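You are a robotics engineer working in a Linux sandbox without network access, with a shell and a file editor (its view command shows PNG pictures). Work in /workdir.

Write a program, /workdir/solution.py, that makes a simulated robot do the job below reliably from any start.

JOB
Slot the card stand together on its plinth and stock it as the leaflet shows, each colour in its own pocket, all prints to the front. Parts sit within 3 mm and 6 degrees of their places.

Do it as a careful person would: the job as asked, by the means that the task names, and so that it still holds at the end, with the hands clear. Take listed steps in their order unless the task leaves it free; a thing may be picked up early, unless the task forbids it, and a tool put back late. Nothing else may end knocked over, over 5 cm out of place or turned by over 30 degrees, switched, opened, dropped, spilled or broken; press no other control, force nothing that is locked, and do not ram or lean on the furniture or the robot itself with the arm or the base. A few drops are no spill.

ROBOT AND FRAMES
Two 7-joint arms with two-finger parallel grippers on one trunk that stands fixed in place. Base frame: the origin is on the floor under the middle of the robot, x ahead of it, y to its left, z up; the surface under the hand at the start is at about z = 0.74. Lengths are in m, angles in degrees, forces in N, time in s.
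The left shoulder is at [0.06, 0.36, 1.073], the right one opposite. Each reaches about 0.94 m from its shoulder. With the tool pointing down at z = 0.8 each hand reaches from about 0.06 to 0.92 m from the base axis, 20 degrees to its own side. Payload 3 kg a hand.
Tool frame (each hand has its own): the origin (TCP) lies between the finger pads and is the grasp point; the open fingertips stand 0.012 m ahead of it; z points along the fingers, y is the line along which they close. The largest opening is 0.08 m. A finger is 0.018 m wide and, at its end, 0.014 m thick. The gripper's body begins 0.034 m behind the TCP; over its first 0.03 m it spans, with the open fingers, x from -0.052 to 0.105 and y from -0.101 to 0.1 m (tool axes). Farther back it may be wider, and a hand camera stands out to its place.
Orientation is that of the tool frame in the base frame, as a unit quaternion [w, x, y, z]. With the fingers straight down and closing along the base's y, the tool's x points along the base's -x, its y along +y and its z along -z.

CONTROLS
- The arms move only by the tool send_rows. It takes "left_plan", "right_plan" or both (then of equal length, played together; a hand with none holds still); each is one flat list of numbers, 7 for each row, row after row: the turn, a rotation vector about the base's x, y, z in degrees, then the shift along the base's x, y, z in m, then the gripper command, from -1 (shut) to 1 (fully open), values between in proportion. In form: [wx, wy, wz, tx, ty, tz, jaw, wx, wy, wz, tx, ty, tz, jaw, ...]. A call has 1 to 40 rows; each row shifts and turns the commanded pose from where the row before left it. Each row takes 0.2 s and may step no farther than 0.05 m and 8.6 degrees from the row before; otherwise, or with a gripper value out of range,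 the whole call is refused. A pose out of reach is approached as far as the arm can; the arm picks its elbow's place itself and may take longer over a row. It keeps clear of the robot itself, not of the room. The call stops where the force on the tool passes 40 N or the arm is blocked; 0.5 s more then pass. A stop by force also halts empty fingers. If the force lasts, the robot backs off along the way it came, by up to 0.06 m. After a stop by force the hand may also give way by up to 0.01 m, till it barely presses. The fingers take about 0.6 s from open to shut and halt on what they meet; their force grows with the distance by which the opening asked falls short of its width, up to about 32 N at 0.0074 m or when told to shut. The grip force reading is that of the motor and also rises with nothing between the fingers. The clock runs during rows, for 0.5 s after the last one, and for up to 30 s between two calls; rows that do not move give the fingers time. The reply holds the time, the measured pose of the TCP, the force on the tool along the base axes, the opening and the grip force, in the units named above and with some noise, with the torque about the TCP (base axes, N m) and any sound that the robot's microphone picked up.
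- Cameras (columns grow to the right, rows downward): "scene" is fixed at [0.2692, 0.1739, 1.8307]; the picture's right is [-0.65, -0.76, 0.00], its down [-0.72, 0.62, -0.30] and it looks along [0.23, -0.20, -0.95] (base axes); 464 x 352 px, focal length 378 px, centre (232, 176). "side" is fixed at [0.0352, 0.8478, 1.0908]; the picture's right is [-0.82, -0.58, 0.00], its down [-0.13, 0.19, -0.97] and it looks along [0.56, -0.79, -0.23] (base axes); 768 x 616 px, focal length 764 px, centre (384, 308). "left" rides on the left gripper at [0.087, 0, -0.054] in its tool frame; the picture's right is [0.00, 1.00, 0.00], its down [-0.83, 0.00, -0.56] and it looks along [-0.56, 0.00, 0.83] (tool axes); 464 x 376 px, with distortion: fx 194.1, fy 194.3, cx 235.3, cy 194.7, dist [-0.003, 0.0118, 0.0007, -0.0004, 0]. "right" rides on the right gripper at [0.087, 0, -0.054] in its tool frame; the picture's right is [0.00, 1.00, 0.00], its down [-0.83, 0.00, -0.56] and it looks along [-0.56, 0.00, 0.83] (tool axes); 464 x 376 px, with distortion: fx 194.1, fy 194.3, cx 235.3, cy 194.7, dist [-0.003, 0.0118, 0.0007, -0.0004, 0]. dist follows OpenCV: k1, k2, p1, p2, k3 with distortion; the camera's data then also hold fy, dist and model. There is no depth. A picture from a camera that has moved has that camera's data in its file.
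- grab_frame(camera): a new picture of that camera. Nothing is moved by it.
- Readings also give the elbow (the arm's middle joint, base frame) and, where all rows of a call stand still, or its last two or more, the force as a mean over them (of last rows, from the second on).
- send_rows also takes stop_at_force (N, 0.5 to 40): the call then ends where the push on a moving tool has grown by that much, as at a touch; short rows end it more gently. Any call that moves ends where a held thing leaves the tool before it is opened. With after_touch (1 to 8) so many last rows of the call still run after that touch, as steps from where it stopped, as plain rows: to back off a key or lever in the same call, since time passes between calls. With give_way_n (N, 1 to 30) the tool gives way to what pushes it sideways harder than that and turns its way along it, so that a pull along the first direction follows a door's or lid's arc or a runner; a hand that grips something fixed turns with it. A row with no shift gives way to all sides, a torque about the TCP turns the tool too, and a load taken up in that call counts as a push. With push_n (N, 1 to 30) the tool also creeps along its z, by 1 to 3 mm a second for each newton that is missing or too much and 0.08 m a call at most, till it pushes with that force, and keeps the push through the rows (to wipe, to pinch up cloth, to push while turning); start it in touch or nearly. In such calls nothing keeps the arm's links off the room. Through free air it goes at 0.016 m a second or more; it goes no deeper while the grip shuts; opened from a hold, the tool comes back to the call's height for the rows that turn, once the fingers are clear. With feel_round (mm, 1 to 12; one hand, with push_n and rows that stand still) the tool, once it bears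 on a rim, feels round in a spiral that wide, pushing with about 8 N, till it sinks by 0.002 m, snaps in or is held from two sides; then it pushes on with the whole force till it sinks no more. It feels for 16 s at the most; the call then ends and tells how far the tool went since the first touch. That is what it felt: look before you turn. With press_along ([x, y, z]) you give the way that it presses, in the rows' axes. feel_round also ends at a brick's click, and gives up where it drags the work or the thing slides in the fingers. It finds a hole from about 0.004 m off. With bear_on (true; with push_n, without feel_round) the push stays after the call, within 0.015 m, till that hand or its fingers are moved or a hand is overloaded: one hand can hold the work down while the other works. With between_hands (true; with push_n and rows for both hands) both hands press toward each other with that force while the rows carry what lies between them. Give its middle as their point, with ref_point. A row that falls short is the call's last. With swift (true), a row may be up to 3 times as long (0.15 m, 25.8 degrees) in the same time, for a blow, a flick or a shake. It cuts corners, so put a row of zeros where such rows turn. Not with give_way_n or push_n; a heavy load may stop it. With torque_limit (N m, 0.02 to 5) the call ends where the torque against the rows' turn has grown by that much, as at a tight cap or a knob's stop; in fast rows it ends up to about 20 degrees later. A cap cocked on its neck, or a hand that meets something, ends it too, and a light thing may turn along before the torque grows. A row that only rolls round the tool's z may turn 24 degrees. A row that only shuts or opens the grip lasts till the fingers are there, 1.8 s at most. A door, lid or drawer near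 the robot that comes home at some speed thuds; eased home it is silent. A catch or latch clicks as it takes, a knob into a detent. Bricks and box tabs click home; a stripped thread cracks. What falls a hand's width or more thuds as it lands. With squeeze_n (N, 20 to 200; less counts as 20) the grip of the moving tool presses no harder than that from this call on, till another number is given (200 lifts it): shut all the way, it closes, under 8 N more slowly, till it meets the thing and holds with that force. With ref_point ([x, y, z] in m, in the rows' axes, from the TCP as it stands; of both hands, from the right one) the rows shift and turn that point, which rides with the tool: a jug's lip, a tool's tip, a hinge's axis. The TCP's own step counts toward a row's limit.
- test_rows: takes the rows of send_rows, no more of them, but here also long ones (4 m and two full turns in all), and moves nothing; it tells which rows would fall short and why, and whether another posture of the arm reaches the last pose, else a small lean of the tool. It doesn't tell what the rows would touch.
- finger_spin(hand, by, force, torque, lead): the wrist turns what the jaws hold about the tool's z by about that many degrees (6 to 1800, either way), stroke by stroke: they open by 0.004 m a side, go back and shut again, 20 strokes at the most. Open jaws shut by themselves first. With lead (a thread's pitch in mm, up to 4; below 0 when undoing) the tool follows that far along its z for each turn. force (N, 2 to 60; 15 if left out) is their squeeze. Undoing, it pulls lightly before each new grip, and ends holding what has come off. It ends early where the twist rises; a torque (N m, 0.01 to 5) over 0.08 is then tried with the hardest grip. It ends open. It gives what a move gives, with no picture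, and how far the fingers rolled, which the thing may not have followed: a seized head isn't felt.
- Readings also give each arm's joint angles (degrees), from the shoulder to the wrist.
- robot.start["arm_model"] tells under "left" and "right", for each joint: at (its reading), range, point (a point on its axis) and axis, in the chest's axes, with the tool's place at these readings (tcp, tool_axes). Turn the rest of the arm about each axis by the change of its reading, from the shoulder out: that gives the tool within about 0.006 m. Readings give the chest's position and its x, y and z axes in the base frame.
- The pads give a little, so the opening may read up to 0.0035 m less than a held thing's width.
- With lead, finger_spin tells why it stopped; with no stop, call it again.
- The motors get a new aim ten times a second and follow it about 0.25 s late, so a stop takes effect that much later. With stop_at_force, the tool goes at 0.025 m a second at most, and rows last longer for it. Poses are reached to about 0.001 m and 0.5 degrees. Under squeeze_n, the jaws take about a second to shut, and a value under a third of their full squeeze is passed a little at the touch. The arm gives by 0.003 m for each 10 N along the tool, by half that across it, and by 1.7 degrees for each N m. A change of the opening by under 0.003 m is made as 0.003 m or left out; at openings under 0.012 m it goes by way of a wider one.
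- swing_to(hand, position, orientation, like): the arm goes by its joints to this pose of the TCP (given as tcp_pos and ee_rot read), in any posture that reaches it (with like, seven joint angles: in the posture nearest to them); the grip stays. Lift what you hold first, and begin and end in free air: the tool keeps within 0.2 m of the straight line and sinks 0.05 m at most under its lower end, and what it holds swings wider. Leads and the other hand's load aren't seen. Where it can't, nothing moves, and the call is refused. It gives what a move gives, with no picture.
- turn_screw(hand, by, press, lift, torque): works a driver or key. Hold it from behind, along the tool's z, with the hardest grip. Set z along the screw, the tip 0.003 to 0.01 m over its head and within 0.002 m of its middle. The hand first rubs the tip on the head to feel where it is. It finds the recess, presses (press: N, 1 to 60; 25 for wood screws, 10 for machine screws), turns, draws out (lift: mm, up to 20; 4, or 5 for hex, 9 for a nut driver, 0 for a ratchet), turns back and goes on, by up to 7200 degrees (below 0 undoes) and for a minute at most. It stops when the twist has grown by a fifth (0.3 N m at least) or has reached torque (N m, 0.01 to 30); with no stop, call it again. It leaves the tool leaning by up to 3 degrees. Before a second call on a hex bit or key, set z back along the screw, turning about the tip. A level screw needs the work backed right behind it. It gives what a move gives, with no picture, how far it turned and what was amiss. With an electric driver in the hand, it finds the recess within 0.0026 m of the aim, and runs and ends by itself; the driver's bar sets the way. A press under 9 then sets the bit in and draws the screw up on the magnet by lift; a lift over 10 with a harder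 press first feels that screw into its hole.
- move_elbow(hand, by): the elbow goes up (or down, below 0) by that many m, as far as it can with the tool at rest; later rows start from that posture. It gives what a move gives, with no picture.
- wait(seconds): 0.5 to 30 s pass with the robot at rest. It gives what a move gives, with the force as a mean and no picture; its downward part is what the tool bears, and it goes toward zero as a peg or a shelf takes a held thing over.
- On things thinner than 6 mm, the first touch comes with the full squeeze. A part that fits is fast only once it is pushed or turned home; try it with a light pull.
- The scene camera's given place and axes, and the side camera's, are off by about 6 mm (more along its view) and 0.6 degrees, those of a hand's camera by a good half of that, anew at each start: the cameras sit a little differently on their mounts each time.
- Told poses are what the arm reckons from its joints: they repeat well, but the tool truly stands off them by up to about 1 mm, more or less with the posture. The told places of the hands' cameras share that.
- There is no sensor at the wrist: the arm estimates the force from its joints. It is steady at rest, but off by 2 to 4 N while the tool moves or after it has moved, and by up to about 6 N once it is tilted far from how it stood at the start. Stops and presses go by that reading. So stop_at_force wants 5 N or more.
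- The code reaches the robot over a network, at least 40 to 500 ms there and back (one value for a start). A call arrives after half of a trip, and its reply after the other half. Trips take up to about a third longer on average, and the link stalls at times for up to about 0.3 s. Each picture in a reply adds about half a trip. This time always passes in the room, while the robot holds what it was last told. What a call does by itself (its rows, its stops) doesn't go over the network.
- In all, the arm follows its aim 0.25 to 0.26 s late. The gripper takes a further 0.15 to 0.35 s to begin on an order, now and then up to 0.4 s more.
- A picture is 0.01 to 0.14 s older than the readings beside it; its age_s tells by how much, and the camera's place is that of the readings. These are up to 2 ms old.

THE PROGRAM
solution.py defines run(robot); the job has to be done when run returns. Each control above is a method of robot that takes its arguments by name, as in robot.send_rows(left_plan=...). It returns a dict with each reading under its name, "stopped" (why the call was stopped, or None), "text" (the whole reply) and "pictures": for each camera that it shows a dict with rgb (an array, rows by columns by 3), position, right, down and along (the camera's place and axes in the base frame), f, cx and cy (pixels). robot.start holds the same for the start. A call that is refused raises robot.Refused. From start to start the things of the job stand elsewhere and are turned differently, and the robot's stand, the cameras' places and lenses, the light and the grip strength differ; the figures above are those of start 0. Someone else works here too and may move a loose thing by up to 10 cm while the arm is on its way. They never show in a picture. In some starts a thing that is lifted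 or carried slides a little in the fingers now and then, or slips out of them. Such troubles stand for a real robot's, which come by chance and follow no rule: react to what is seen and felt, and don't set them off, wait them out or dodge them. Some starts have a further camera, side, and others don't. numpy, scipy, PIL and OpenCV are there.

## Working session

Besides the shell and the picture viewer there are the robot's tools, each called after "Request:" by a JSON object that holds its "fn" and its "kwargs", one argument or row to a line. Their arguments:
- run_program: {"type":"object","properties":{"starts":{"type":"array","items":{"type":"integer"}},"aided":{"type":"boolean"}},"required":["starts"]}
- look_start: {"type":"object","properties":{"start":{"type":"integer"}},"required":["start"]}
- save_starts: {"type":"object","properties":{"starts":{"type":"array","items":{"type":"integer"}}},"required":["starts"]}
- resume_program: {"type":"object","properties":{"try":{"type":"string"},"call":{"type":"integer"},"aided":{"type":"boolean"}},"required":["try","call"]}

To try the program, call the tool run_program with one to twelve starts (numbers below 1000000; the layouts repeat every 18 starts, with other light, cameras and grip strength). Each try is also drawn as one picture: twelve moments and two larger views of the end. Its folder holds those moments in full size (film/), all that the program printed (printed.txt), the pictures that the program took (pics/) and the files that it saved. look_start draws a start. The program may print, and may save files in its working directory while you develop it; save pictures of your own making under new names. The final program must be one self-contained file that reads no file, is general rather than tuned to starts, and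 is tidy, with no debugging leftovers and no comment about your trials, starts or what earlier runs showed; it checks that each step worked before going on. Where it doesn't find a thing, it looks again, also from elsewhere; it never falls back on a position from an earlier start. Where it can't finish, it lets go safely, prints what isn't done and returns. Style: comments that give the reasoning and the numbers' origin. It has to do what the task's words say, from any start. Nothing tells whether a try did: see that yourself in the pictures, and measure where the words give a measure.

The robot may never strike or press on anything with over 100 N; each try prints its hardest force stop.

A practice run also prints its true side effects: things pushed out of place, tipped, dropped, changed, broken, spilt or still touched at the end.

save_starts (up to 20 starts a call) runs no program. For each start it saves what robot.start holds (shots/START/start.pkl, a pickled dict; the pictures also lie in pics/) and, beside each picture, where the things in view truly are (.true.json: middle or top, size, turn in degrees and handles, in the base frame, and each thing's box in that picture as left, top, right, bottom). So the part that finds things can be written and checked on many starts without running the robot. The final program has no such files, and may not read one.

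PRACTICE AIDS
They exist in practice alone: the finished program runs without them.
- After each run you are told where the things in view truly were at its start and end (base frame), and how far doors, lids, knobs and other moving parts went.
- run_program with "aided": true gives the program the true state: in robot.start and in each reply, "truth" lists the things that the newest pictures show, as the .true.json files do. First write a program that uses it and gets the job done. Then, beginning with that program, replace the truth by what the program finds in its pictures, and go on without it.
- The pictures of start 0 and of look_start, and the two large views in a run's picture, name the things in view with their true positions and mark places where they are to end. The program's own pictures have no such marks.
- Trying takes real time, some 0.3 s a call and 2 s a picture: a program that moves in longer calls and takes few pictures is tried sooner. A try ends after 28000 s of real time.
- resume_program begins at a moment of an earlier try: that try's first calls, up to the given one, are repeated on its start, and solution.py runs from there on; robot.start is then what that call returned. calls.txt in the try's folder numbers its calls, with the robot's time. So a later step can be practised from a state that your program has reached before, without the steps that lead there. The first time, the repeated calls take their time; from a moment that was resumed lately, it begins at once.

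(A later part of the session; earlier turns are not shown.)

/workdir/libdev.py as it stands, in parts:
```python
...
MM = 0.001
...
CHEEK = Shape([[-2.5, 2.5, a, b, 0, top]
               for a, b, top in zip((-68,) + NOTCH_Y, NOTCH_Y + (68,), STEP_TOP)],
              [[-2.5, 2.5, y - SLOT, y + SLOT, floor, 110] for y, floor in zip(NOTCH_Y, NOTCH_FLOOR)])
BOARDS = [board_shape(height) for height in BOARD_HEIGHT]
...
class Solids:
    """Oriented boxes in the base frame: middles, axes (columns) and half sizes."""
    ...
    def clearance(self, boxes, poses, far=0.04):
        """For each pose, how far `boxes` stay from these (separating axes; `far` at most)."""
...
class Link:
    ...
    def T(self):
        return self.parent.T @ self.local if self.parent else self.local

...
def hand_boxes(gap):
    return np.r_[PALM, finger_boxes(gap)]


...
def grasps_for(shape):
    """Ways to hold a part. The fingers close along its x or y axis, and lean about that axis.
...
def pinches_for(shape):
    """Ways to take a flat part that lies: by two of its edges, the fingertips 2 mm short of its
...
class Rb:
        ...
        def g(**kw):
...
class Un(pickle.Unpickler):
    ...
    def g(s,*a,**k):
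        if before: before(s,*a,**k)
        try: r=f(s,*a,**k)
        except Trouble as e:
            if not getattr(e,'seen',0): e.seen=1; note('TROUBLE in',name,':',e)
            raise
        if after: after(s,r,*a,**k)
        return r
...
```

```bash
cd /workdir && cat src/g_cell.py
```

```text
# ---------------------------------------------------------------- moving and looking with both arms

TABLE_BOX = boxes_mm([[200, 2000, -2000, 2000, 0, TABLE / MM]])
CAMERA_BOX = boxes_mm([[-30, 30] * 3])
OWN_PALM = boxes_mm([[-44, 30, -101, 101, -60, -32]])  # what a hand's camera sees of its palm


def hand_boxes(gap):
    return np.r_[PALM, finger_boxes(gap)]


def back(T, mm):
    """The tool drawn back along its fingers."""
    return T @ shift(z=-mm)


def viewing(point, yaw, tilt, distance, aside=12):
    """The tool pose whose camera has the point `aside` degrees off its axis, clear of the fingers."""
    tool = turn("z", yaw) @ turn("y", tilt) @ DOWN
    sight = (tool @ CAMERA @ turn("x", aside))[:3, 2]
    return pose(point - sight * distance - put(tool, CAMERA[:3, 3])) @ tool


@functools.lru_cache(maxsize=None)
def viewings(distance):
    """Tool poses that look at the origin. From a tilt of 30 degrees on the camera looks away from
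    its own hand, and so gets close to things that the other hand is busy with."""
    return np.array([viewing(np.zeros(3), yaw, tilt, distance + more, aside) for yaw in range(-180, 180, 20)
                     for tilt, aside in ((-30, 10), (-15, 12), (0, 12), (15, 12), (30, 22), (45, 24), (57, 24))
                     for more in (0, 0.03, 0.06, 0.1, 0.14, 0.19)])


def in_picture(tools, points):
    """For each tool pose, which points its camera has in view past the open fingers."""
    local = np.einsum("nji,nmj->nmi", tools[:, :3, :3], points - tools[:, None, :3, 3])
    x, y, z = np.moveaxis(put(inv(CAMERA), local), -1, 0)
    own = Solids([(np.r_[OWN_PALM, finger_boxes(80)], np.eye(4))]).hide(local.reshape(-1, 3), CAMERA[:3, 3])
    return (abs(x) < 1.05 * z) & (abs(y) < 0.85 * z) & ~own.reshape(z.shape)  # the lens less a margin


class Cell:
    """The robot in its scene."""

    def __init__(self, robot):
        self.robot, self.readings, self.scene = robot, dict(robot.start), Scene()
        self.left, self.right = self.arms = [Arm(robot, name, self.readings) for name in HANDS]
        self.unseen = 0  # mm: how tall a thing can be that has not been found yet
        self.fixtures = [(CAMERA_BOX, pose(picture["position"]))
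                         for name, picture in robot.start["pictures"].items() if name not in HANDS]
        self.parking = {arm: self._parking(arm) for arm in self.arms}
        self.parked = {arm: arm.model.solve(self.parking[arm])[0][0] for arm in self.arms}

    def _parking(self, arm):
        """Swung out to its own side, as far as the fixed cameras leave room."""
        for swing in (65, 55, 45, 35):
            tool = pose([*arm.model.points[0, :2], 1.1]) @ turn("z", swing * arm.model.side) @ shift(400) @ DOWN
            if self.room_to_things(arm, arm.model.solve(tool)[0], Solids(self.fixtures))[0] > 30:
                break
        return tool

    def other(self, arm):
        return self.left if arm is self.right else self.right

    def load(self, arm):
        return next((thing for thing in self.scene.things if thing.parent is arm), None)

    def standing(self, *but):
        return [(thing.shape.boxes, thing.T) for thing in self.scene.known(*but) if thing.parent not in self.arms]

    def obstacles(self, *but):
        return Solids([(TABLE_BOX, shift(z=self.unseen))] + self.fixtures + self.standing(*but))

    def room_to_things(self, arm, postures, obstacles):
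        """How far (mm) the arm, its hand and its load stay from the obstacles."""
        tools, load = arm.model.chain(postures)[0], self.load(arm)
        balls, radii = arm.model.balls(postures)
        room = np.minimum(obstacles.clearance(hand_boxes(arm.gap if load else 80), tools),
                          (obstacles.to_points(balls).min(2) - radii).min(1))
        return (np.minimum(room, obstacles.clearance(load.shape.hull, tools @ load.local)) if load else room) / MM

    def room_between(self, arm, postures, other_posture, but=None):
        """How far (mm) the arm in each posture stays from the other arm in one posture, beyond
        the 40 mm that the robot itself insists on. Their loads count, but for one that is to change hands."""
        other, load = self.other(arm), self.load(arm)
        tools, other_tool = arm.model.chain(postures)[0], other.model.chain(other_posture)[0][0]
        balls, radii = arm.model.balls(postures)
        other_balls = other.model.balls(other_posture)[0][0]
        other_hand = Solids([(hand_boxes(80), other_tool)] + [
            (thing.shape.hull, other_tool @ thing.local) for thing in self.scene.known(but) if thing.parent is other])
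        seen_from_tool = np.einsum("nji,nbj->nbi", tools[:, :3, :3], other_balls - tools[:, None, :3, 3])
        rooms = [(np.linalg.norm(balls[:, :, None] - other_balls, axis=3) - radii[:, None] - radii).min((1, 2)),
                 (other_hand.to_points(balls).min(2) - radii).min(1),
                 (Solids([(hand_boxes(80), np.eye(4))]).to_points(seen_from_tool).min(2) - radii).min(1),
                 other_hand.clearance(hand_boxes(80), tools, 0.08)]
        if load:
            rooms.append(other_hand.clearance(load.shape.hull, tools @ load.local) + 0.03)
        return np.min(rooms, 0) / MM - 40

    def _route(self, arm, goal, posture):
        """Up, across by the joints, and down again, as low as is clear: two postures, or None."""
        lifts = np.array([0, 25, 55, 90, 130, 180, 240])
        obstacles, other_posture, ends = self.obstacles(), self.other(arm).joints, []
        for T, seed in ((arm.aim, arm.joints), (goal, posture)):
            postures, reach = arm.model.solve([raised(T, lift) for lift in lifts], seed)
            to_other = self.room_between(arm, postures, other_posture)
            free = (reach > 0) & (to_other > min(0, to_other[0]) - 6) | (lifts == 0)
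            ends.append(postures[:np.argmin(np.r_[free, False])])
        for i, j in sorted(np.ndindex(len(ends[0]), len(ends[1])), key=lambda ij: sum(lifts[list(ij)])):
            shares = np.linspace(0, 1, int(abs(ends[0][i] - ends[1][j]).max() / (2 * DEG)) + 5)
            path = ends[0][i] + (ends[1][j] - ends[0][i]) * shares[:, None]
            # The joints lag unevenly at speed, so the way needs more room than its ends.
            tcp = arm.model.chain(path)[0][:, :3, 3]
            away = np.linalg.norm(tcp[:, None] - tcp[[0, -1]], axis=2).min(1) / MM
            needed = np.minimum(8 + away / 4, 25)
            to_other = self.room_between(arm, path, other_posture)
            if ((self.room_to_things(arm, path, obstacles) > needed).all()
                    and (to_other > np.minimum(needed - 20, to_other[0] - 3 + away / 4)).all()):
                return raised(arm.aim, lifts[i]), path, raised(goal, lifts[j])
        return None

    def _swing(self, arm, path, goal):
        """swing_to keeps to the direct way only if that strays little, so long ways are halved."""
        tools = arm.model.chain(path)[0]
        tcp, half = tools[:, :3, 3], len(path) // 2
        stray = np.linalg.norm(tcp - np.linspace(tcp[0], tcp[-1], len(tcp)), axis=1).max()
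        if len(path) > 8 and (stray > 0.12 or tcp[:, 2].min() < tcp[[0, -1], 2].min() - 0.03):
            self._swing(arm, path[:half + 1], tools[half])
            self._swing(arm, path[half:], goal)
        elif not arm.swing(goal, path[-1]):
            # swing_to keeps farther from the other arm's base than rows do.
            arm.line(*tools[3:-1:3], goal, step=40)

    def go(self, arm, goal, posture=None):
        """Through free air to a pose, in a posture near the given one. Says whether there was a way."""
        postures, reach = arm.model.solve(goal, posture)
        route = reach[0] > 0 and self._route(arm, goal, postures[0])
        if not route:
            return False
        up, path, above = route
        try:
            if apart(arm.aim, up)[0] > 1:
                arm.line(up, step=40)
            self._swing(arm, path, above)
            if apart(above, goal)[0] > 1:
                arm.line(goal, step=40)
        except NoWay:
            return False
        return True

    def go_round(self, arm, goal, posture=None):
        return self.go(arm, goal, posture) or (self.go(arm, self.ready(arm)) and self.go(arm, goal, posture))

    def travel(self, arm, goal, onward=None):
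        """Like go, but if need be the other arm makes way, and this one goes by open space.
        The posture is one from which the arm can go straight on to `onward`, and up again."""
        other, onward = self.other(arm), goal if onward is None else onward
        posture = arm.model.solve(onward)[0][0]
        ahead = arm.model.solve([goal, onward, raised(onward, 130)], posture)[0]
        if self.room_between(arm, ahead, other.joints).min() > 15 and self.go(arm, goal, posture):
            return
        if not (self.is_parked(other) or self.go_round(other, self.parking[other])):
            for each in (arm, other):  # this arm may be what bars the other one's way
                self.go_round(each, self.parking[each])
        if not self.go_round(arm, goal, posture):
            raise NoWay(f"there is no free way for the {arm.name} hand")

    @staticmethod
    def ready(arm):
        return pose([0.45, 0.36 * arm.model.side, 1.1]) @ DOWN

    def is_parked(self, arm):
        return apart(arm.tool, self.parking[arm])[0] < 20

    def park(self, arm):
        if not self.is_parked(arm):
            self.travel(arm, self.parking[arm])

    def shoot(self, arm):
        """A picture from a hand's camera."""
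        other, wider = self.other(arm), np.array([-2, 2]) * MM
        balls, radii = other.model.balls(other.joints)
        robot = Solids([(np.r_[OWN_PALM, finger_boxes(arm.gap) + wider], arm.tool),
                        (hand_boxes(other.gap) + 1.5 * wider, other.tool)]
                       + [(np.tile([-0.8 * r, 0.8 * r], (1, 3, 1)), pose(p)) for p, r in zip(balls[0], radii)])
        return View(self.robot.grab_frame(camera=arm.name)["pictures"][arm.name], arm.mount, robot)

    def viewpoints(self, arm, points, distance, merit=None, beside=()):
        """Tool poses to see the points from, the best first. `merit` rates the directions from
        them to the camera, and `beside` lists postures that the other arm is going to take."""
        middle = points.mean(0)
        tools = pose(middle) @ viewings(distance)
        postures, reach = arm.model.solve(tools)
        obstacles, some = self.obstacles(), np.nonzero(reach > 8)[0]
        if len(some):
            some = some[self.room_to_things(arm, postures[some], obstacles) > 22]
        for posture in [*beside, self.parked[self.other(arm)]]:
            if len(some):
                some = some[self.room_between(arm, postures[some], posture) > 5]
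        hiding = Solids(self.standing() + [(hand_boxes(30), self.other(arm).model.chain(posture)[0][0])
                                           for posture in beside[:1]])
        scores = []
        for i, seen in zip(some, in_picture(tools[some], points)):
            sight = put(tools[i], CAMERA[:3, 3]) - middle
            seen &= ~hiding.hide(points, middle + sight)
            effort = abs(postures[i] - arm.joints).max() / np.pi + max(0, 25 - reach[i]) / 50
            scores.append(2 * seen.mean() - 5 * np.linalg.norm(sight) - 0.4 * effort
                          + (merit(sight / np.linalg.norm(sight)) if merit else 0))
        return tools[some[np.argsort(scores)[::-1]]]

    def look_at(self, arm, points, distance, merit=None, beside=()):
        """A picture of the points. With `beside`, the other arm is busy and stays where it is."""
        for rank, tool in enumerate(self.viewpoints(arm, points, distance, merit, beside)[:40]):
            try:
                if rank == 0 and not len(beside):
                    self.travel(arm, tool)
                elif not (self.go_round if rank % 8 == 7 else self.go)(arm, tool):
                    continue
            except NoWay:
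                continue
            if arm.opening < 80 and not self.load(arm):
                arm.jaws(80)
            return self.shoot(arm)
        raise NoWay(f"the {arm.name} camera cannot get a view")

    def look_round(self, arm, points, distance, count, merit=lambda d: 0, beside=()):
        """Several views, from directions as far apart as the arm allows."""
        views, sights = [], []

        def novelty(d):
            return merit(d) + 1.5 * min([np.linalg.norm(d - sight) for sight in sights] + [0.9])

        for _ in range(count):
            views.append(self.look_at(arm, points, distance, novelty, beside))
            sight = views[-1].eye - points.mean(0)
            sights.append(sight / np.linalg.norm(sight))
        return views


def outline(thing, T=None):
    """Points just off a thing's surface, to judge how much of it a camera would see."""
    points, normals = thing.shape.skin(45)
    return put(thing.T if T is None else T, points + np.sign(normals) * MM)
```

```bash
cd /workdir && cat src/i_watch.py devlib.py x4.py x8.py
```

```text
# ---------------------------------------------------------------- knowing where things are

# Places on the table (x, y to the arm's own side) and the tool's tilt for each. Seen from 0.44 m
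# they cover all that the arms reach, and every place there from several sides.
SWEEP = ((0.45, 0.1, 5), (0.67, 0.02, 0), (0.71, 0.2, 15), (0.67, 0.48, 15), (0.46, 0.36, 8), (0.34, 0.45, 25))
ON_TABLE = spread((10, 10, 0), (0, 0, 3))  # a thing that lies flat, roughly placed
IN_RACK = spread((0.8, 0.8, 0.3), 0.4)     # the play between the rack's posts
MOUNT = spread(4, 0.5)                     # a hand camera's told place, from the task
STAND = spread(0.4, 0.06)                  # the arm's own error, from posture to posture
STAND_PLAY = spread((1.5, 1.5, 0.3), (0.05, 0.05, 0.7))  # the loose plinth, from look to look


def seat_play(thing):
    """How far a part that rests in its place can be off, by the room round it."""
    if thing.shape is PACK:
        return spread((2, 2, 0.05), (1, 0.5, 1.5))
    return spread((1.5 if thing.shape is SHELF else 0.4, 0.4, 0.05), 0.5)


class StandMoved(Trouble):
    """The plinth is not where it was last measured."""


class Watch(Cell):
    """Finds the things and keeps track of them."""

    stock = None  # the packs, in the order of the pockets

    def sweep(self, yaw):
        views = []
        for arm in self.arms[::-1]:
            self.park(self.other(arm))
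            for x, y, tilt in SWEEP:
                tool = viewing(np.array([x, y * arm.model.side, TABLE]), yaw, tilt, 0.44)
                with contextlib.suppress(NoWay):
                    if arm.model.solve(tool)[1][0] > 0:
                        self.travel(arm, tool)
                        views.append(self.shoot(arm))
        return views

    def calibrate(self, views):
        """Fits the plinth and the cameras' true places on the hands to close views from all sides."""
        plinth, scene = self.scene.plinth, self.scene.known()
        free = {plinth: ON_TABLE, **{arm.mount: MOUNT for arm in self.arms}}
        trials, guess = [], plinth.local
        for yaw in (0, 90, 180, 270):  # close views settle which side is the front
            for link in free:
                link.local = guess @ turn("z", yaw) if link is plinth else np.eye(4)
            sight = fit(views, [plinth], free, scene, (14, 12, 10, 8, 8, 6, 6, 4, 4, 3, 2, 1.5))
            trials.append((sight[plinth][0], yaw, [link.local for link in free]))
        for link, local in zip(free, max(trials)[2]):
            link.local = local
        free.update({plinth: spread(0.5, 0.1), **{view.stand: STAND for view in views}})
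        if fit(views, [plinth], free, scene, (2, 1.5, 1.5))[plinth][0] < 0.7:
            raise Trouble("the plinth is not where it was first seen")

    def survey(self, yaw):
        """Finds everything anew, with the cameras turned by `yaw` for the first look round."""
        scene = self.scene = Scene()
        self.unseen = 270  # the leaflet
        views = self.sweep(yaw)
        if not (scene.find_plinth(views) and scene.find_leaflet(views)):
            raise Trouble("the plinth or the leaflet is not in sight")
        self.unseen = 120  # a cheek in the rack
        close = []
        for arm in self.arms:
            self.park(self.other(arm))
            close += self.look_round(arm, outline(scene.plinth), 0.21, 4)
        self.calibrate(close)
        views += close
        if not scene.find_rack(views):
            raise Trouble("the rack is not in sight")
        for thing in scene.packs + scene.shelves:
            if not scene.find_loose(thing, views):
                views += self.sweep(yaw + 40)
                if not scene.find_loose(thing, views):
                    raise Trouble(f"the {thing.name} is not in sight")
        scene.find_tray(views)
        scene.find_leaflet(views)
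        scene.find_table(views)
        self.unseen = 0
        close = self.look_round(self.arm_for(scene.rack.T[:3, 3]), outline(scene.rack), 0.3, 2)
        # All things in all views at once pin the cameras down better than the plinth alone does.
        bases = [scene.plinth, scene.rack, *scene.shelves, *scene.packs]
        fit(views + close, bases + scene.racked,
            {**dict.fromkeys(bases, spread((3, 3, 0.3), (0.05, 0.05, 1.5))), **{arm.mount: MOUNT for arm in self.arms},
             **{view.stand: STAND for view in views + close}}, scene.known())
        self.stock = scene.read_map(views) or self.read_map_closely()
        return views

    def read_map_closely(self):
        leaflet = self.scene.leaflet
        cells = put(leaflet.T, np.array([[x, -1, z] for x, z in MAP_CELLS]) * MM)
        views = self.look_round(self.arm_for(cells[0]), cells, 0.25, 3)
        stock = self.scene.find_leaflet(views) and self.scene.read_map(views)
        if not stock:
            raise Trouble("the leaflet's map cannot be read")
        return stock

    def still_there(self, thing, views, play, enough=0.55, refit=True):
        """Fits a thing, with what rides on it, near its last pose. Says whether it is there,
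        or None if the views show too little of it to tell."""
        before = thing.local
        sight = fit(views, self.scene.family(thing), {thing: play}, self.scene.known()).values()
        there = share_of(sight) > enough if sum(count for _, count in sight) >= 25 else None
        if not (there and refit):
            thing.local = before
        return there

    def share(self, thing, views, play):
        """Fits a part, and returns the share of its edges that the views then bear out."""
        return fit(views, [thing], {thing: play}, self.scene.known(), (4, 3, 1.5))[thing][0]

    def best_guess(self, thing, views, play, rivals, rival_play):
        """Fits a part from its pose and from rival ones. A rival has to do clearly better,
        since labels, creases and shadows bear out some of a wrong pose too."""
        to_beat, best = self.share(thing, views, play) + 0.13, thing.local
        for thing.local in rivals if to_beat < 1 else ():
            now = self.share(thing, views, rival_play)
            if now > to_beat:
                to_beat, best = now, thing.local
        thing.local = best

    def find_in_seat(self, thing, views):
        """A shelf or a pack may have been pushed along. A flat part may hang on its slot's rim,
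        or lie along its slot a little, with one end on the rim and the other one in."""
        offsets, play = [shift(5), shift(-5)], seat_play(thing)
        if thing in self.scene.racked:
            along = np.eye(3)[int(thing.shape is CHEEK)]
            tilt = np.cross(along, [0, 0, 1]) * 5.5 * MM / (thing.shape.high @ along)
            offsets = [shift(z=10.5)] + [from_twist(np.r_[side * along * mm * MM + [0, 0, 5.5 * MM], side * tilt])
                                         for side in (1, -1) for mm in (2, 7)]
            play = play + spread(2 * along, np.sign(abs(tilt)))
        self.best_guess(thing, views, seat_play(thing), [thing.local @ T for T in offsets], play)

    def loose_things(self):
        return [thing for thing in self.scene.shelves + self.scene.packs + self.scene.racked
                if thing.local is not None and thing.parent is None]

    def arm_for(self, place):
        """The arm to look at a place: the one on that side, unless it has a part in its hand."""
        near = self.left if place[1] > 0.1 else self.right
        return self.other(near) if self.load(near) else near

    def look_about(self, place, distance):
        """Three views of the table round a place, from above anything that may stand there."""
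        span = distance - 0.18  # of the table that a view takes in, to either side
        around = np.insert(grid(place[:2, None] + [-span, 1.1 * span], span / 2), 2, TABLE + 0.025, axis=2)
        self.unseen = 120
        try:
            return self.look_round(self.arm_for(place), around.reshape(-1, 3), distance, 3)
        finally:
            self.unseen = 0

    @staticmethod
    def lose(thing):
        if thing.local is not None:
            thing.last, thing.local, thing.parent, thing.read = thing.T, None, None, False

    def search(self, thing):
        """Finds a thing that has left its place: first close by, then all over the table."""
        self.lose(thing)
        place = put(thing.last, thing.shape.middle)
        region = np.clip(place[:2, None] + [-0.16, 0.16], *np.array(Scene.REGION).T[..., None])
        for distance in (0.3, 0.22):
            views = self.look_about(place, distance)
            if self.fell_home(thing, views) or self.scene.find_loose(thing, views, region, (0.02, 0.06, 0.1, 0.15)):
                return self.settle(thing, views)
        for views in map(self.sweep, (0, 40)):
            if self.scene.find_loose(thing, views, heights=(0.03, 0.08)):
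                return self.settle(thing, views)
        raise Trouble(f"the {thing.name} is not to be found")

    def settle(self, thing, views):
        """Mends what a fit leaves open for a flat part: which way round it is, and its tilt and
        height, since a pinch has only 2 mm to spare. Unless the views speak against it, a part that
        is within 12 degrees of level is level, and rests on the ground or on the rack's posts."""
        if thing in self.scene.racked and thing.parent is None:
            fitted, middle = thing.T, pose(thing.shape.middle)
            up = np.round(fitted[2, :3] * 0.5 / np.cos(12 * DEG))
            trials = [(self.share(thing, views, spread(0.3, 0.3)) - 0.12, self.on_ground(thing, fitted, 0))]
            if up.any():
                tilt = pose(axes=Rotation.align_vectors([fitted[2, :3]], [up])[0].as_matrix())
                for sink in (6, 0):
                    thing.local = self.on_ground(thing, fitted @ middle @ tilt @ inv(middle), sink)
                    trials.append((self.share(thing, views, self.play_of(thing, 3)) + sink / 100, thing.local))
            thing.local = max(trials, key=lambda trial: trial[0])[1]
        if thing.shape is SIGN or thing.shape in BOARDS and thing.parent is None:
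            self.scene.orient(thing, views)

    def on_ground(self, thing, T, sink):
        """The lowest pose, at most `sink` mm under this one, in which a part is clear of all else.
        Its outer 3 mm do not count, as they often touch what stopped it; under the leaflet it can slide."""
        shape, poses = thing.shape, [raised(T, mm) for mm in np.arange(-sink, 16, 0.25)]
        rim = 3 * MM * (abs(T[2, :3]) < 0.2) * (shape.high - shape.low > 10 * MM)
        core = np.clip(shape.boxes, (shape.low + rim)[:, None], (shape.high - rim)[:, None])
        return poses[np.argmax(self.obstacles(thing, self.scene.leaflet).clearance(core, poses) > -0.2 * MM)]

    def fell_home(self, thing, views):
        """Among parts of its own colour only its edges show a part, so its seat is tried by those."""
        plinth = self.scene.plinth
        if thing.seat is not None and np.linalg.norm((plinth.T @ thing.seat - thing.last)[:2, 3]) < 0.03:
            thing.local, thing.parent = thing.seat, plinth
            self.find_in_seat(thing, views)
            if self.still_there(thing, views, seat_play(thing), 0.7) and self.scene.colour_fits(thing, views):
                return True
            thing.local, thing.parent = None, None
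        return False

    def search_base(self, base):
        """Finds the plinth or the rack anew, and says whether it has moved."""
        before = base.T
        if not any(self.scene.find_base(base, self.look_about(before[:3, 3], distance)) for distance in (0.34, 0.42)):
            raise Trouble(f"the {base.name} is not to be found")
        return max(apart(before, base.T)) > 1.2

    def review(self, views, *but):
        """Someone may have moved things: looks for each that the views miss in its place."""
        for thing in self.loose_things():
            if thing not in but and self.still_there(thing, views, spread(2, 2), refit=False) is False:
                self.inspect(thing, self.arm_for(thing.T[:3, 3]))

    def play_of(self, thing, mm):
        """How far a part may be from where it was last seen: `mm` if nothing holds it."""
        if thing.parent is self.scene.rack:
            return IN_RACK
        up = abs(thing.T[2, :3]) > 0.9999
        if thing in self.scene.racked and not thing.parent and up.any():  # it is known to be level
            return spread(np.where(up, 0.02, mm), np.where(up, mm, 0.02))
        return seat_play(thing) if thing.parent else spread(mm, mm)

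    def inspect(self, thing, arm):
        """Close views of a thing, and its pose from them."""
        for attempt in range(3):
            if thing in self.scene.racked:
                # Seen edge-on, a flat part would not show where it stands along its slot.
                normal = thing.T[:3, 0 if thing.shape is CHEEK else 1]
                views = self.look_round(arm, outline(thing), 0.2, 1 if thing.parent and not attempt else 2,
                                        lambda d: min(abs(d @ normal), 0.5))
            else:
                views = self.look_round(arm, outline(thing), 0.18, 2)
            if thing.parent is self.scene.plinth:
                self.find_in_seat(thing, views)
            # Its dark slot bears out half the edges of a sign that has toppled.
            enough = 0.68 if thing.shape is SIGN and thing.parent is self.scene.plinth else 0.55
            # Deep shade hides a colour, but then nearly all of the edges have to show.
            if (self.still_there(thing, views, self.play_of(thing, 4), enough)
                    and (self.scene.colour_fits(thing, views) or self.still_there(thing, views, spread(0.3, 0.3), 0.9))):
                self.settle(thing, views)
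                return views + (self.read_label(thing, arm, views) if thing.shape is PACK else [])
            if attempt or not (thing.parent and self.search_base(thing.parent)):
                self.search(thing)
        raise Trouble(f"the {thing.name} does not show clearly")

    def read_label(self, pack, arm, views):
        """Settles which way round a pack is, if need be with more views, which it returns."""
        self.scene.read_print(pack, views)
        more = []
        while not pack.read and len(more) < 2 and pack.T[2, 1] < 0.5:  # no view gets under a pack
            front = -pack.T[:3, 1]
            marks = put(pack.T, np.array([[x, -14, z] for x in (-15, 15) for z in (-30, 22, 38)]) * MM)
            more.append(self.look_at(arm, marks, 0.15 + 0.04 * len(more), lambda d: 3 * min(d @ front, 0.75)))
            self.still_there(pack, views + more, spread(1, 1))
            self.scene.read_print(pack, views + more)
        return more
# dev only: appended to the program by build.py; logging, snapshots, resume
import sys; sys.path.insert(0,"/workdir")
import pickle, time, os, sys, traceback
np.set_printoptions(precision=2,suppress=True,linewidth=200)
LOG=open('log.txt','a')
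def note(*a):
    print(f'[{Rb.n}]',*a,file=LOG,flush=True)
class Rb:
    n=0; truth=None
    def __init__(s,r): s.r=r; s.start=r.start; s.Refused=r.Refused; Rb.truth=r.start.get('truth')
    def __getattr__(s,k):
        if k.startswith('__'): raise AttributeError(k)
        f=getattr(s.r,k)
        def g(**kw):
            Rb.n+=1
            try: rp=f(**kw)
            except s.Refused as e: note('  REFUSED',k,e); raise
            Rb.truth=rp.get('truth',Rb.truth)
            if k!='grab_frame':
                h=kw.get('hand') or ('left' if 'left_plan' in kw else 'right')
                o={a:b for a,b in kw.items() if not a.endswith('_plan') and a not in('hand','position','orientation','like')}
                extra=[f'{a}:{b}' for a,b in rp.items() if not a.startswith(('left_','right_','chest')) and 'joints allow' not in a and a not in('time_s','text','pictures','truth','stopped')]
                note('  ',k[:5],h[0],len(kw.get(h+'_plan',[]))//7,o or '','t',rp['time_s'],np.round(np.array(rp[h+'_tcp_pos'])*1e3,1),'F',rp[h+'_ft_force'],'gap',round(rp[h+'_finger_gap']*1e3,1),(rp['stopped'] or '')[:150],*extra)
            return rp
        return g
def ov(v,things,k=2,scene=None):
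    im=cv2.resize(np.clip(v.rgb,0,255).astype(np.uint8),None,fx=k,fy=k,interpolation=cv2.INTER_CUBIC); S=solids_of(scene or things)
    for t in things:
        P=v.edge_samples(t,S).points
        for u in v.project(put(t.T,P)):
            x,y=np.round((u+.5)*k-.5).astype(int); im[y,x:x+2]=(255,0,255)
    return im
def save_ov(tag,views,things,scene=None,k=2):
    cv2.imwrite(f'o{Rb.n:04d}_{tag}.jpg',np.hstack([ov(v,things,k,scene) for v in views])[...,::-1],[cv2.IMWRITE_JPEG_QUALITY,92])
def strip(job,f):
    r=job.robot; job.robot=None
    for a in job.arms: a.robot=None
    job.readings.pop('pictures',None)
    try: f()
    finally:
        job.robot=r
        for a in job.arms: a.robot=r
class Pk(pickle.Pickler):
    def persistent_id(s,o):
        if isinstance(o,Shape):
            return next((i for i,x in enumerate(SHAPES) if x is o),None)
        if isinstance(o,type) and globals().get(o.__name__) is o and o.__module__==__name__: return o.__name__
class Un(pickle.Unpickler):
    def persistent_load(s,i): return SHAPES[i] if isinstance(i,int) else globals()[i]
SHAPES=[PLINTH,CHEEK,SIGN,SHELF,PACK,RACK,TRAY,LEAFLET,*BOARDS]
def snap(job,tag,extra=None):
    def f():
        with open(f's{Rb.n:04d}_{tag}.pkl','wb') as o: Pk(o).dump((job,extra))
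    strip(job,f)
def unsnap(path,robot=None):
    job,extra=Un(open(path,'rb')).load(); job.robot=robot
    for a in job.arms:
        a.robot=robot
        if not hasattr(a,'grasp'): a.grasp=Grasp(np.eye(4),a.width,0)
    Rb.n=int(os.path.basename(path)[1:5])
    return job,extra
_fit=fit
def fit(views,shown,free,scene,reaches=(4,3,2,1.5,1.5)):
    b={l:l.local for l in free}; r=_fit(views,shown,free,scene,reaches)
    if sum(c for _,c in r.values())>0: note('    fit',len(views),' '.join(f'{t.name}:{s:.2f}/{int(c)}' for t,(s,c) in r.items()),'|',' '.join(f'{getattr(l,"name",type(l).__name__)}{np.round(to_twist(inv(b[l])@l.local)/np.r_[[MM]*3,[DEG]*3],2)}' for l in list(free)[:3]))
    return r
import copy as _copy
_View_init=View.__init__
def _vi(s,picture,mount,robot): _View_init(s,picture,mount,robot); s.picture=picture
View.__init__=_vi
def _vget(s): return {k:v for k,v in s.__dict__.items() if k not in('rgb','light')}
def _vset(s,d):
    m=Mount(); _View_init(s,d['picture'],m,d['robot']); s.__dict__.update(d)
View.__getstate__=_vget; View.__setstate__=_vset
def mm(T): return to_twist(T)/np.r_[[MM]*3,[DEG]*3]
def wrap(cls,name,before=None,after=None):
    f=getattr(cls,name)
    def g(s,*a,**k):
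        if before: before(s,*a,**k)
        try: r=f(s,*a,**k)
        except Trouble as e:
            if not getattr(e,'seen',0): e.seen=1; note('TROUBLE in',name,':',e)
            raise
        if after: after(s,r,*a,**k)
        return r
    setattr(cls,name,g)
def tag(t): return t.name.replace(' ','')
def _meas(s,V,t,arms):
    P=s.scene.plinth; L=inv(P.T)@t.T; g=min((x@turn('z',y) for x in seats() for y in (0,180)),key=lambda x:np.linalg.norm((x[:2,3]-L[:2,3]))*3+abs(x[2,3]-L[2,3])*.02+apart(x,L)[1]*.01)
    if getattr(s,'cur',None) is not None: g=min((s.cur@turn('z',y) for y in (0,180)),key=lambda x:apart(x,L)[1])
    note('   REL',t.name,mm(inv(s.cur if getattr(s,'cur',None) is not None else g)@L@inv(g)@(s.cur if getattr(s,'cur',None) is not None else g)),'eye',put(inv(P.T),V[-1].eye)*1e3)
    snap(s,'m_'+tag(t),V)
def _adv(s,t,seat): s.cur=seat; note('ADVANCE',t.name); snap(s,'adv_'+tag(t))
wrap(Hands,'measure',after=_meas)
wrap(Job,'advance',before=_adv)
wrap(Watch,'inspect',before=lambda s,t,a:note('  inspect',t.name,a.name),after=lambda s,V,t,a:snap(s,'i_'+tag(t),V))
wrap(Watch,'search',before=lambda s,t:note('  SEARCH',t.name))
wrap(Hands,'pick',before=lambda s,t,m,V:note('  pick',t.name,m.arm.name,'cost %.1f w %d open %d'%(m.cost,m.grasp.width,m.opening),'at',m.grasp.T[:3,3]*1e3,'dir',m.grasp.T[:3,2],'lean',(t.T@m.grasp.T)[:3,2]))
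wrap(Hands,'set_down',before=lambda s,t,m:note('  SETDOWN',t.name,m.goal[:3,3],m.goal[2,:3]))
wrap(Hands,'insert'); wrap(Hands,'heights',after=lambda s,r,*a:note('  heights',r))
wrap(Scene,'_writing',after=lambda s,r,p,V,z:note('    writing',p.name,z,round(r,2)))
wrap(Hands,'recover',before=lambda s:(note('RECOVER'),snap(s,'rec')))
wrap(Planner,'next_move'); wrap(Planner,'aside',after=lambda s,r,t,*w:note('  aside',t.name,bool(r))); 
_bg=Watch.best_guess
def bg(s,t,V,*a):
    global note
    b=t.local; n=note; note=lambda *a:None
    try: _bg(s,t,V,*a)
    finally: note=n
    d=mm(inv(b)@t.local)
    if abs(d).max()>2.5: note('  RIVAL',t.name,d)
Watch.best_guess=bg
_fl=Scene.find_loose
def fl(s,t,V,*a,**k):
    r=_fl(s,t,V,*a,**k); note('   FIND',t.name,r,(put(t.T,t.shape.middle)*1e3,t.T[2,:3]) if r else ''); return r
Scene.find_loose=fl
wrap(Watch,'survey',after=lambda s,V,y:snap(s,'survey',V))
wrap(Watch,'look_about',after=lambda s,V,*a:snap(s,'about',V))
wrap(Watch,'read_label',after=lambda s,V,p,*a:note('  LABEL',p.name,p.read,len(V),p.T[2,2].round(1)))
wrap(Hands,'tap_in',before=lambda s,t,taps,d:note('  TAPS',t.name,round(d,1)))
wrap(Hands,'post_watcher',after=lambda s,r,*a:len(r)==2 or note('  NOWATCHER'))
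wrap(Job,'check_stand',after=lambda s,r:(note('MISPLACED',[t.name for t,_ in s.unseated()]),snap(s,'end')))
wrap(Hands,'centre',before=lambda s,t,m,o:note('  CENTRE',t.name,o*1e3)); wrap(Hands,'feel_foot',before=lambda s,t,g:setattr(s,'b4',t.local),after=lambda s,r,t,g:note('  FOOT',mm(inv(s.b4)@t.local))); wrap(Scene,'_darkness',after=lambda s,r,*a:note('    darkness',round(r,2)))
wrap(Job,'hand_over',before=lambda s,t,m,g:note('  HANDOVER',t.name,m.goal[:3,3],m.goal[2,:3])); wrap(Scene,'_contrast',after=lambda s,r,*a:note('    contrast',round(r,2))); wrap(Job,'install'); wrap(Watch,'search_base',before=lambda s,b:note('  SEARCH base',b.name))
wrap(Hands,'drag',before=lambda s,t,m:note('  DRAG',t.name,m.arm.name,(m.goal-t.T)[:3,3]*1e3))
_run=run
def run(robot):
    t0=time.time()
    try: _run(Rb(robot))
    except Exception as e: note(traceback.format_exc()); print('EXC',repr(e)[:100])
    note('END',time.time()-t0)
import json
def run(robot):
    M=json.load(open('/workdir/resume.json')); f=M[min(M,key=lambda t:abs(float(t)-robot.start['time_s']))]
    rb=Rb(robot); J,_=unsnap(f,rb); J.readings.update(robot.start); S=J.scene; J.setbacks=[]
    for t in S.things:
        for k in('seat','last'): t.__dict__.setdefault(k,None)
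    if getattr(S,'table',None) is None:
        import glob; J0,V0=unsnap(glob.glob(os.path.dirname(f)+'/s*_survey.pkl')[0]); J0.scene.find_table(V0); S.table=J0.scene.table; Rb.n=int(os.path.basename(f)[1:5])
    t=[t for t in S.things if tag(t)==f[:-4].split('_')[-1]][0]
    try: J.install(t,J.cur); note('DONE',t.name)
    except Exception as e: note(traceback.format_exc()); print('EXC',repr(e)[:100])
    snap(J,'after')
    J.stand_clear()
```

```bash
cd /workdir && python build.py x9.py >/dev/null && cat > t95.py <<'EOF'
from libdev import *
for shape in (CHEEK,BOARDS[1]):
  G=grasps_for(shape); P=pinches_for(shape)
  for p in P:
    S=Solids([(hand_boxes(p.width+6),p.T)])
    r=S.clearance(hand_boxes(20),np.array([g.T for g in G]),0.1)/MM
    S8=Solids([(hand_boxes(80),p.T)])
    r8=S8.clearance(hand_boxes(80),np.array([g.T for g in G]),0.1)/MM
    i=r.argmax()
    print(round(p.width),p.T[:3,3].round(3)*1e3,p.T[:3,2].round(2),p.T[:3,0].round(2),'best',r.max().round(),r8.max().round(),'n>55',(r>55).sum(),G[i].T[:3,3]*1e3,G[i].T[:3,2].round(2))
EOF
python t95.py; cat bench.py; cat rs.py; cat tr.sh sh.sh sl.sh
```

```text
47 [12. 44. 80.] [-1.  0. -0.] [ 0. -0. -1.] best -8.0 -16.0 n>55 0 [ 0.  36.  90.3] [-0. -0. -1.]
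47 [12. 44. 80.] [-1.  0. -0.] [-0.  0.  1.] best -14.0 -14.0 n>55 0 [ 0.  36.  90.3] [-0.    0.5  -0.87]
47 [-12.  44.  80.] [ 1. -0. -0.] [-0.  0. -1.] best -8.0 -16.0 n>55 0 [ 0.  36.  90.3] [ 0.  0. -1.]
47 [-12.  44.  80.] [ 1. -0. -0.] [ 0. -0.  1.] best -14.0 -14.0 n>55 0 [ 0.  36.  90.3] [-0.    0.5  -0.87]
47 [14. 44. 80.] [-0.87  0.   -0.5 ] [ 0.5  -0.   -0.87] best -57.0 -57.0 n>55 0 [ 0.  36.  90.3] [ 0.  0. -1.]
47 [14. 44. 80.] [-0.87  0.   -0.5 ] [-0.5   0.    0.87] best -39.0 -39.0 n>55 0 [ 0.  36.  90.3] [-0. -0. -1.]
47 [-14.  44.  80.] [ 0.87 -0.   -0.5 ] [-0.5   0.   -0.87] best -57.0 -57.0 n>55 0 [ 0.  36.  90.3] [ 0.  0. -1.]
47 [-14.  44.  80.] [ 0.87 -0.   -0.5 ] [ 0.5  -0.    0.87] best -39.0 -39.0 n>55 0 [ 0.  36.  90.3] [-0. -0. -1.]
47 [14. 44. 80.] [-0.79  0.   -0.62] [ 0.62 -0.   -0.79] best -58.0 -58.0 n>55 0 [ 0.  36.  90.3] [ 0.  0. -1.]
47 [14. 44. 80.] [-0.79  0.   -0.62] [-0.62  0.    0.79] best -50.0 -50.0 n>55 0 [ 0.  36.  90.3] [-0. -0. -1.]
47 [-14.  44.  80.] [ 0.79 -0.   -0.62] [-0.62  0.   -0.79] best -58.0 -58.0 n>55 0 [ 0.  36.  90.3] [ 0.  0. -1.]
47 [-14.  44.  80.] [ 0.79 -0.   -0.62] [ 0.62 -0.    0.79] best -50.0 -50.0 n>55 0 [ 0.  36.  90.3] [ 0.  0. -1.]
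47 [14. 44. 80.] [-0.71  0.   -0.71] [ 0.71 -0.   -0.71] best -64.0 -64.0 n>55 0 [ 0.  36.  90.3] [ 0.  0. -1.]
47 [14. 44. 80.] [-0.71  0.   -0.71] [-0.71  0.    0.71] best -56.0 -56.0 n>55 0 [ 0.  36.  85.3] [ 0.  0. -1.]
47 [-14.  44.  80.] [ 0.71 -0.   -0.71] [-0.71  0.   -0.71] best -64.0 -64.0 n>55 0 [ 0.  36.  90.3] [ 0.  0. -1.]
47 [-14.  44.  80.] [ 0.71 -0.   -0.71] [ 0.71 -0.    0.71] best -56.0 -56.0 n>55 0 [ 0.  36.  85.3] [-0. -0. -1.]
47 [14. 44. 80.] [-0.87  0.    0.5 ] [-0.5  -0.   -0.87] best 8.0 -1.0 n>55 0 [ 0.  36.  85.3] [-0. -0. -1.]
47 [14. 44. 80.] [-0.87  0.    0.5 ] [0.5  0.   0.87] best -12.0 -12.0 n>55 0 [ 0.  36.  90.3] [ 0.  0. -1.]
47 [-14.  44.  80.] [ 0.87 -0.    0.5 ] [ 0.5   0.   -0.87] best 8.0 -1.0 n>55 0 [ 0.  36.  85.3] [-0. -0. -1.]
47 [-14.  44.  80.] [ 0.87 -0.    0.5 ] [-0.5  -0.    0.87] best -12.0 -12.0 n>55 0 [ 0.  36.  90.3] [ 0.  0. -1.]
37 [ 12. -30.  19.] [-1.  0. -0.] [-0. -1. -0.] best 9.0 3.0 n>55 0 [ 0.  36.  90.3] [ 0.   -0.26 -0.97]
37 [ 12. -30.  19.] [-1. -0. -0.] [-0.  1. -0.] best 18.0 18.0 n>55 0 [ 0.  36.  90.3] [ 0.   -0.26 -0.97]
37 [-12. -30.  19.] [ 1. -0.  0.] [-0. -1. -0.] best 9.0 3.0 n>55 0 [ 0.  36.  90.3] [ 0.   -0.26 -0.97]
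37 [-12. -30.  19.] [ 1. -0.  0.] [0. 1. 0.] best 18.0 18.0 n>55 0 [ 0.  36.  90.3] [ 0.   -0.26 -0.97]
37 [ 14. -30.  19.] [-0.87 -0.5  -0.  ] [ 0.5  -0.87  0.  ] best -11.0 -22.0 n>55 0 [ 0.  36.  90.3] [ 0.   -0.26 -0.97]
37 [ 14. -30.  19.] [-0.87 -0.5  -0.  ] [-0.5   0.87 -0.  ] best 4.0 -6.0 n>55 0 [ 0.  36.  90.3] [ 0.  0. -1.]
37 [-14. -30.  19.] [ 0.87 -0.5  -0.  ] [-0.5  -0.87 -0.  ] best -11.0 -22.0 n>55 0 [ 0.  36.  90.3] [-0.   -0.26 -0.97]
37 [-14. -30.  19.] [ 0.87 -0.5  -0.  ] [0.5  0.87 0.  ] best 4.0 -6.0 n>55 0 [ 0.  36.  90.3] [ 0.  0. -1.]
37 [ 14. -30.  19.] [-0.87  0.5   0.  ] [-0.5  -0.87  0.  ] best 25.0 25.0 n>55 0 [ 0.  36.  90.3] [ 0.   -0.26 -0.97]
37 [ 14. -30.  19.] [-0.87  0.5   0.  ] [ 0.5   0.87 -0.  ] best 39.0 39.0 n>55 0 [ 0.  36.  90.3] [ 0.   -0.26 -0.97]
37 [-14. -30.  19.] [0.87 0.5  0.  ] [ 0.5  -0.87 -0.  ] best 25.0 25.0 n>55 0 [ 0.  36.  90.3] [ 0.   -0.26 -0.97]
37 [-14. -30.  19.] [0.87 0.5  0.  ] [-0.5   0.87  0.  ] best 39.0 39.0 n>55 0 [ 0.  36.  90.3] [ 0.   -0.26 -0.97]
67 [12.  2. 34.] [-1.  0. -0.] [-0. -1. -0.] best -10.0 -16.0 n>55 0 [ 0.  36.  90.3] [ 0.  0. -1.]
67 [12.  2. 34.] [-1. -0. -0.] [-0.  1. -0.] best -8.0 -8.0 n>55 0 [ 0.  36.  90.3] [ 0.   -0.26 -0.97]
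67 [-12.   2.  34.] [ 1. -0.  0.] [-0. -1. -0.] best -10.0 -16.0 n>55 0 [ 0.  36.  90.3] [ 0.  0. -1.]
67 [-12.   2.  34.] [ 1. -0.  0.] [0. 1. 0.] best -8.0 -8.0 n>55 0 [ 0.  36.  90.3] [ 0.   -0.26 -0.97]
67 [14.  2. 34.] [-0.87 -0.5  -0.  ] [ 0.5  -0.87  0.  ] best -10.0 -24.0 n>55 0 [ 0.  36.  90.3] [ 0.  0. -1.]
67 [14.  2. 34.] [-0.87 -0.5  -0.  ] [-0.5   0.87 -0.  ] best -10.0 -24.0 n>55 0 [ 0.  36.  90.3] [ 0.  0. -1.]
67 [-14.   2.  34.] [ 0.87 -0.5  -0.  ] [-0.5  -0.87 -0.  ] best -10.0 -24.0 n>55 0 [ 0.  36.  90.3] [ 0.  0. -1.]
67 [-14.   2.  34.] [ 0.87 -0.5  -0.  ] [0.5  0.87 0.  ] best -10.0 -24.0 n>55 0 [ 0.  36.  90.3] [ 0.  0. -1.]
67 [14.  2. 34.] [-0.87  0.5   0.  ] [-0.5  -0.87  0.  ] best -6.0 -6.0 n>55 0 [ 0.  36.  90.3] [ 0.   -0.26 -0.97]
67 [14.  2. 34.] [-0.87  0.5   0.  ] [ 0.5   0.87 -0.  ] best 7.0 7.0 n>55 0 [ 0.  36.  90.3] [ 0.   -0.26 -0.97]
67 [-14.   2.  34.] [0.87 0.5  0.  ] [ 0.5  -0.87 -0.  ] best -6.0 -6.0 n>55 0 [ 0.  36.  90.3] [ 0.   -0.26 -0.97]
67 [-14.   2.  34.] [0.87 0.5  0.  ] [-0.5   0.87  0.  ] best 7.0 7.0 n>55 0 [ 0.  36.  90.3] [ 0.   -0.26 -0.97]
28 [ 89. -12.   2.] [ 0.  1. -0.] [ 0.5  -0.   -0.87] best 94.0 94.0 n>55 76 [-80.   0.  89.] [ 0.26  0.   -0.97]
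28 [ 89. -12.   2.] [ 0.  1. -0.] [-0.5   0.    0.87] best 75.0 75.0 n>55 18 [-80.   0.  89.] [ 0.26  0.   -0.97]
28 [89. 12.  3.] [-0. -1. -0.] [ 0.5   0.   -0.87] best 94.0 94.0 n>55 76 [-80.   0.  89.] [ 0.26  0.   -0.97]
28 [89. 12.  3.] [ 0. -1. -0.] [-0.5  -0.    0.87] best 75.0 75.0 n>55 18 [-80.   0.  89.] [ 0.26  0.   -0.97]
28 [-89.  12.   2.] [-0. -1. -0.] [-0.5   0.   -0.87] best 94.0 94.0 n>55 76 [80.  0. 89.] [-0.26  0.   -0.97]
28 [-89.  12.   2.] [-0. -1. -0.] [ 0.5  -0.    0.87] best 75.0 75.0 n>55 18 [80.  0. 89.] [-0.26  0.   -0.97]
28 [-89. -11.   3.] [ 0.  1. -0.] [-0.5  -0.   -0.87] best 94.0 94.0 n>55 76 [80.  0. 89.] [-0.26  0.   -0.97]
28 [-89. -11.   3.] [ 0.  1. -0.] [0.5  0.   0.87] best 75.0 75.0 n>55 18 [80.  0. 89.] [-0.26  0.   -0.97]
# bench.py KIND N [ids]: random fall poses; does the planner get the part seated (ideal execution)?
import os; os.environ['OMP_NUM_THREADS']=os.environ['OPENBLAS_NUM_THREADS']='1'
from offd import *
import sys,time,multiprocessing as mp,traceback
L.note=lambda *a:None
kind=sys.argv[1]
F={}
for f in sorted(glob.glob(f'runs/03[68]_start*/s*_adv_*.pkl')):
    if any(k in f.split('_')[-1] for k in kind.split(',')) and not any(f'start{n}' in f for n in (80,85)): F.setdefault((os.path.dirname(f),f.split('_')[-1]),f)
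F=list(F.values())
def table(run):
    c=run+'/table.npy'
    if not os.path.exists(c):
        J,V=unsnap(glob.glob(run+'/s*_survey.pkl')[0]); J.scene.find_table(V); np.save(c,J.scene.table)
    return np.load(c)
def state(i):
    r=np.random.default_rng(i); f=F[r.integers(len(F))]; J,_=unsnap(f); S=J.scene; J.setbacks=[]
    if hasattr(Scene,'find_table'): S.table=table(os.path.dirname(f))
    t=[x for x in S.things if tag(x)==f[:-4].split('_')[-1]][0]; a=t.T[:2,3]; b=(S.plinth.T@J.cur)[:2,3]; t.parent=None; ob=J.obstacles(t)
    while 1:
        p=a+(b-a)*r.random()+r.normal(size=2)*0.055
        rest=turn('y' if t.shape is CHEEK or t.shape is PACK and r.random()<.15 else 'x',r.choice([90,-90]))
        T=pose([*p,TABLE])@turn('z',r.random()*360)@resting(t.shape,rest)[0]
        P=[raised(T,m) for m in np.arange(0,30,.5)]; ok=ob.clearance(t.shape.boxes,P)>-.1*MM
        if ok.any() and p[0]>S.tray.T[0,3]-.13: t.local=P[ok.argmax()]; return J,t,f
def case(i):
    J,t,f=state(i); S=J.scene; t0=time.time(); steps=[]; res='LONG'; T0=t.T
    try:
        for _ in range(9):
            m,mv=J.next_move(t,J.cur); k='p' if mv.grasp.pinch else 'g' if mv.grasp.width else 'DRAG'
            if m is t and any(apart(mv.goal,g)[0]<10 for g in J.goals(t,J.cur)): steps.append(k+'-in'); res='ok'; break
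            if put(mv.goal,m.shape.middle)[2]>MID_AIR-.01: steps.append(k+'-hand'); res='ok'; break
            steps.append(('' if m is t else tag(m)+':')+k+('-up' if mv.goal[2,2]>.95 else '-lay')); m.parent=None; m.local=mv.goal
    except NoWay: res='NOWAY'
    except Exception: res=traceback.format_exc()
    return i,res,tag(t),np.round(put(T0,t.shape.middle)*1e3).astype(int).tolist(),steps,round(time.time()-t0)
if __name__=='__main__':
    ids=eval(sys.argv[2]); R=[]
    with mp.Pool(2) as p:
        for r in p.imap(case,ids): R.append(r); print(*r,flush=True)
    print('SUM',collections.Counter(r[1] for r in R),'mean s',np.mean([r[-1] for r in R]).round(),'max',max(r[-1] for r in R))
from offd import *
import sys,json
M=json.load(open('resume.json')) if os.path.exists('resume.json') else {}
for a in sys.argv[1:]:
    f=glob.glob(f'/workdir/runs/{a}*.pkl')[0]; J,_=unsnap(f); t=J.readings['time_s']; M[str(t)]=f
    print(f[14:],t,[l.strip() for l in open(os.path.dirname(f)+'/calls.txt') if f' {t} s' in l])
json.dump(M,open('resume.json','w'))
# tr.sh run : troubles, with the part at hand
for d in runs/$1*; do echo "== $d"; awk '/ADVANCE/{p=$3 $4} /TROUBLE|NOT |left the tool|SETDOWN/{s=$0; if(s~/left the tool/ && s!~/TROUBLE|NOT/) s=$1 " SLIP " $7 $8 $9 $10 $11; sub(/TROUBLE in /,"",s); k=s; sub(/^\[[0-9]*\] */,"",k); if(k!=l && s~/^\[/) print p, substr(s,1,'${2:-90}'); l=k}' $d/log.txt | head -${3:-9}; done
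grep -v "swing\|contrast\|pack:\|darkness\|  fit \|heights\|RECOVER" runs/$1*/log.txt | grep -v "send_ . [0-9]*  t" | sed 's/stopped in row.*/TOUCH/' | cut -c1-170 | awk '!/Traceback|File |\^\^|~~/' | uniq | head -${2:-60}
sl () 
{ 
    awk -v a=$2 -v b=$3 '{n=substr($1,2)+0} n>=a&&n<=b' runs/$1/log.txt | sed -E "s/ eye .*//; s/stopped.*/STOP/; s/\{.*\} t [0-9.]+//; s/ +/ /g" | cut -c1-${4:-130}
}
```

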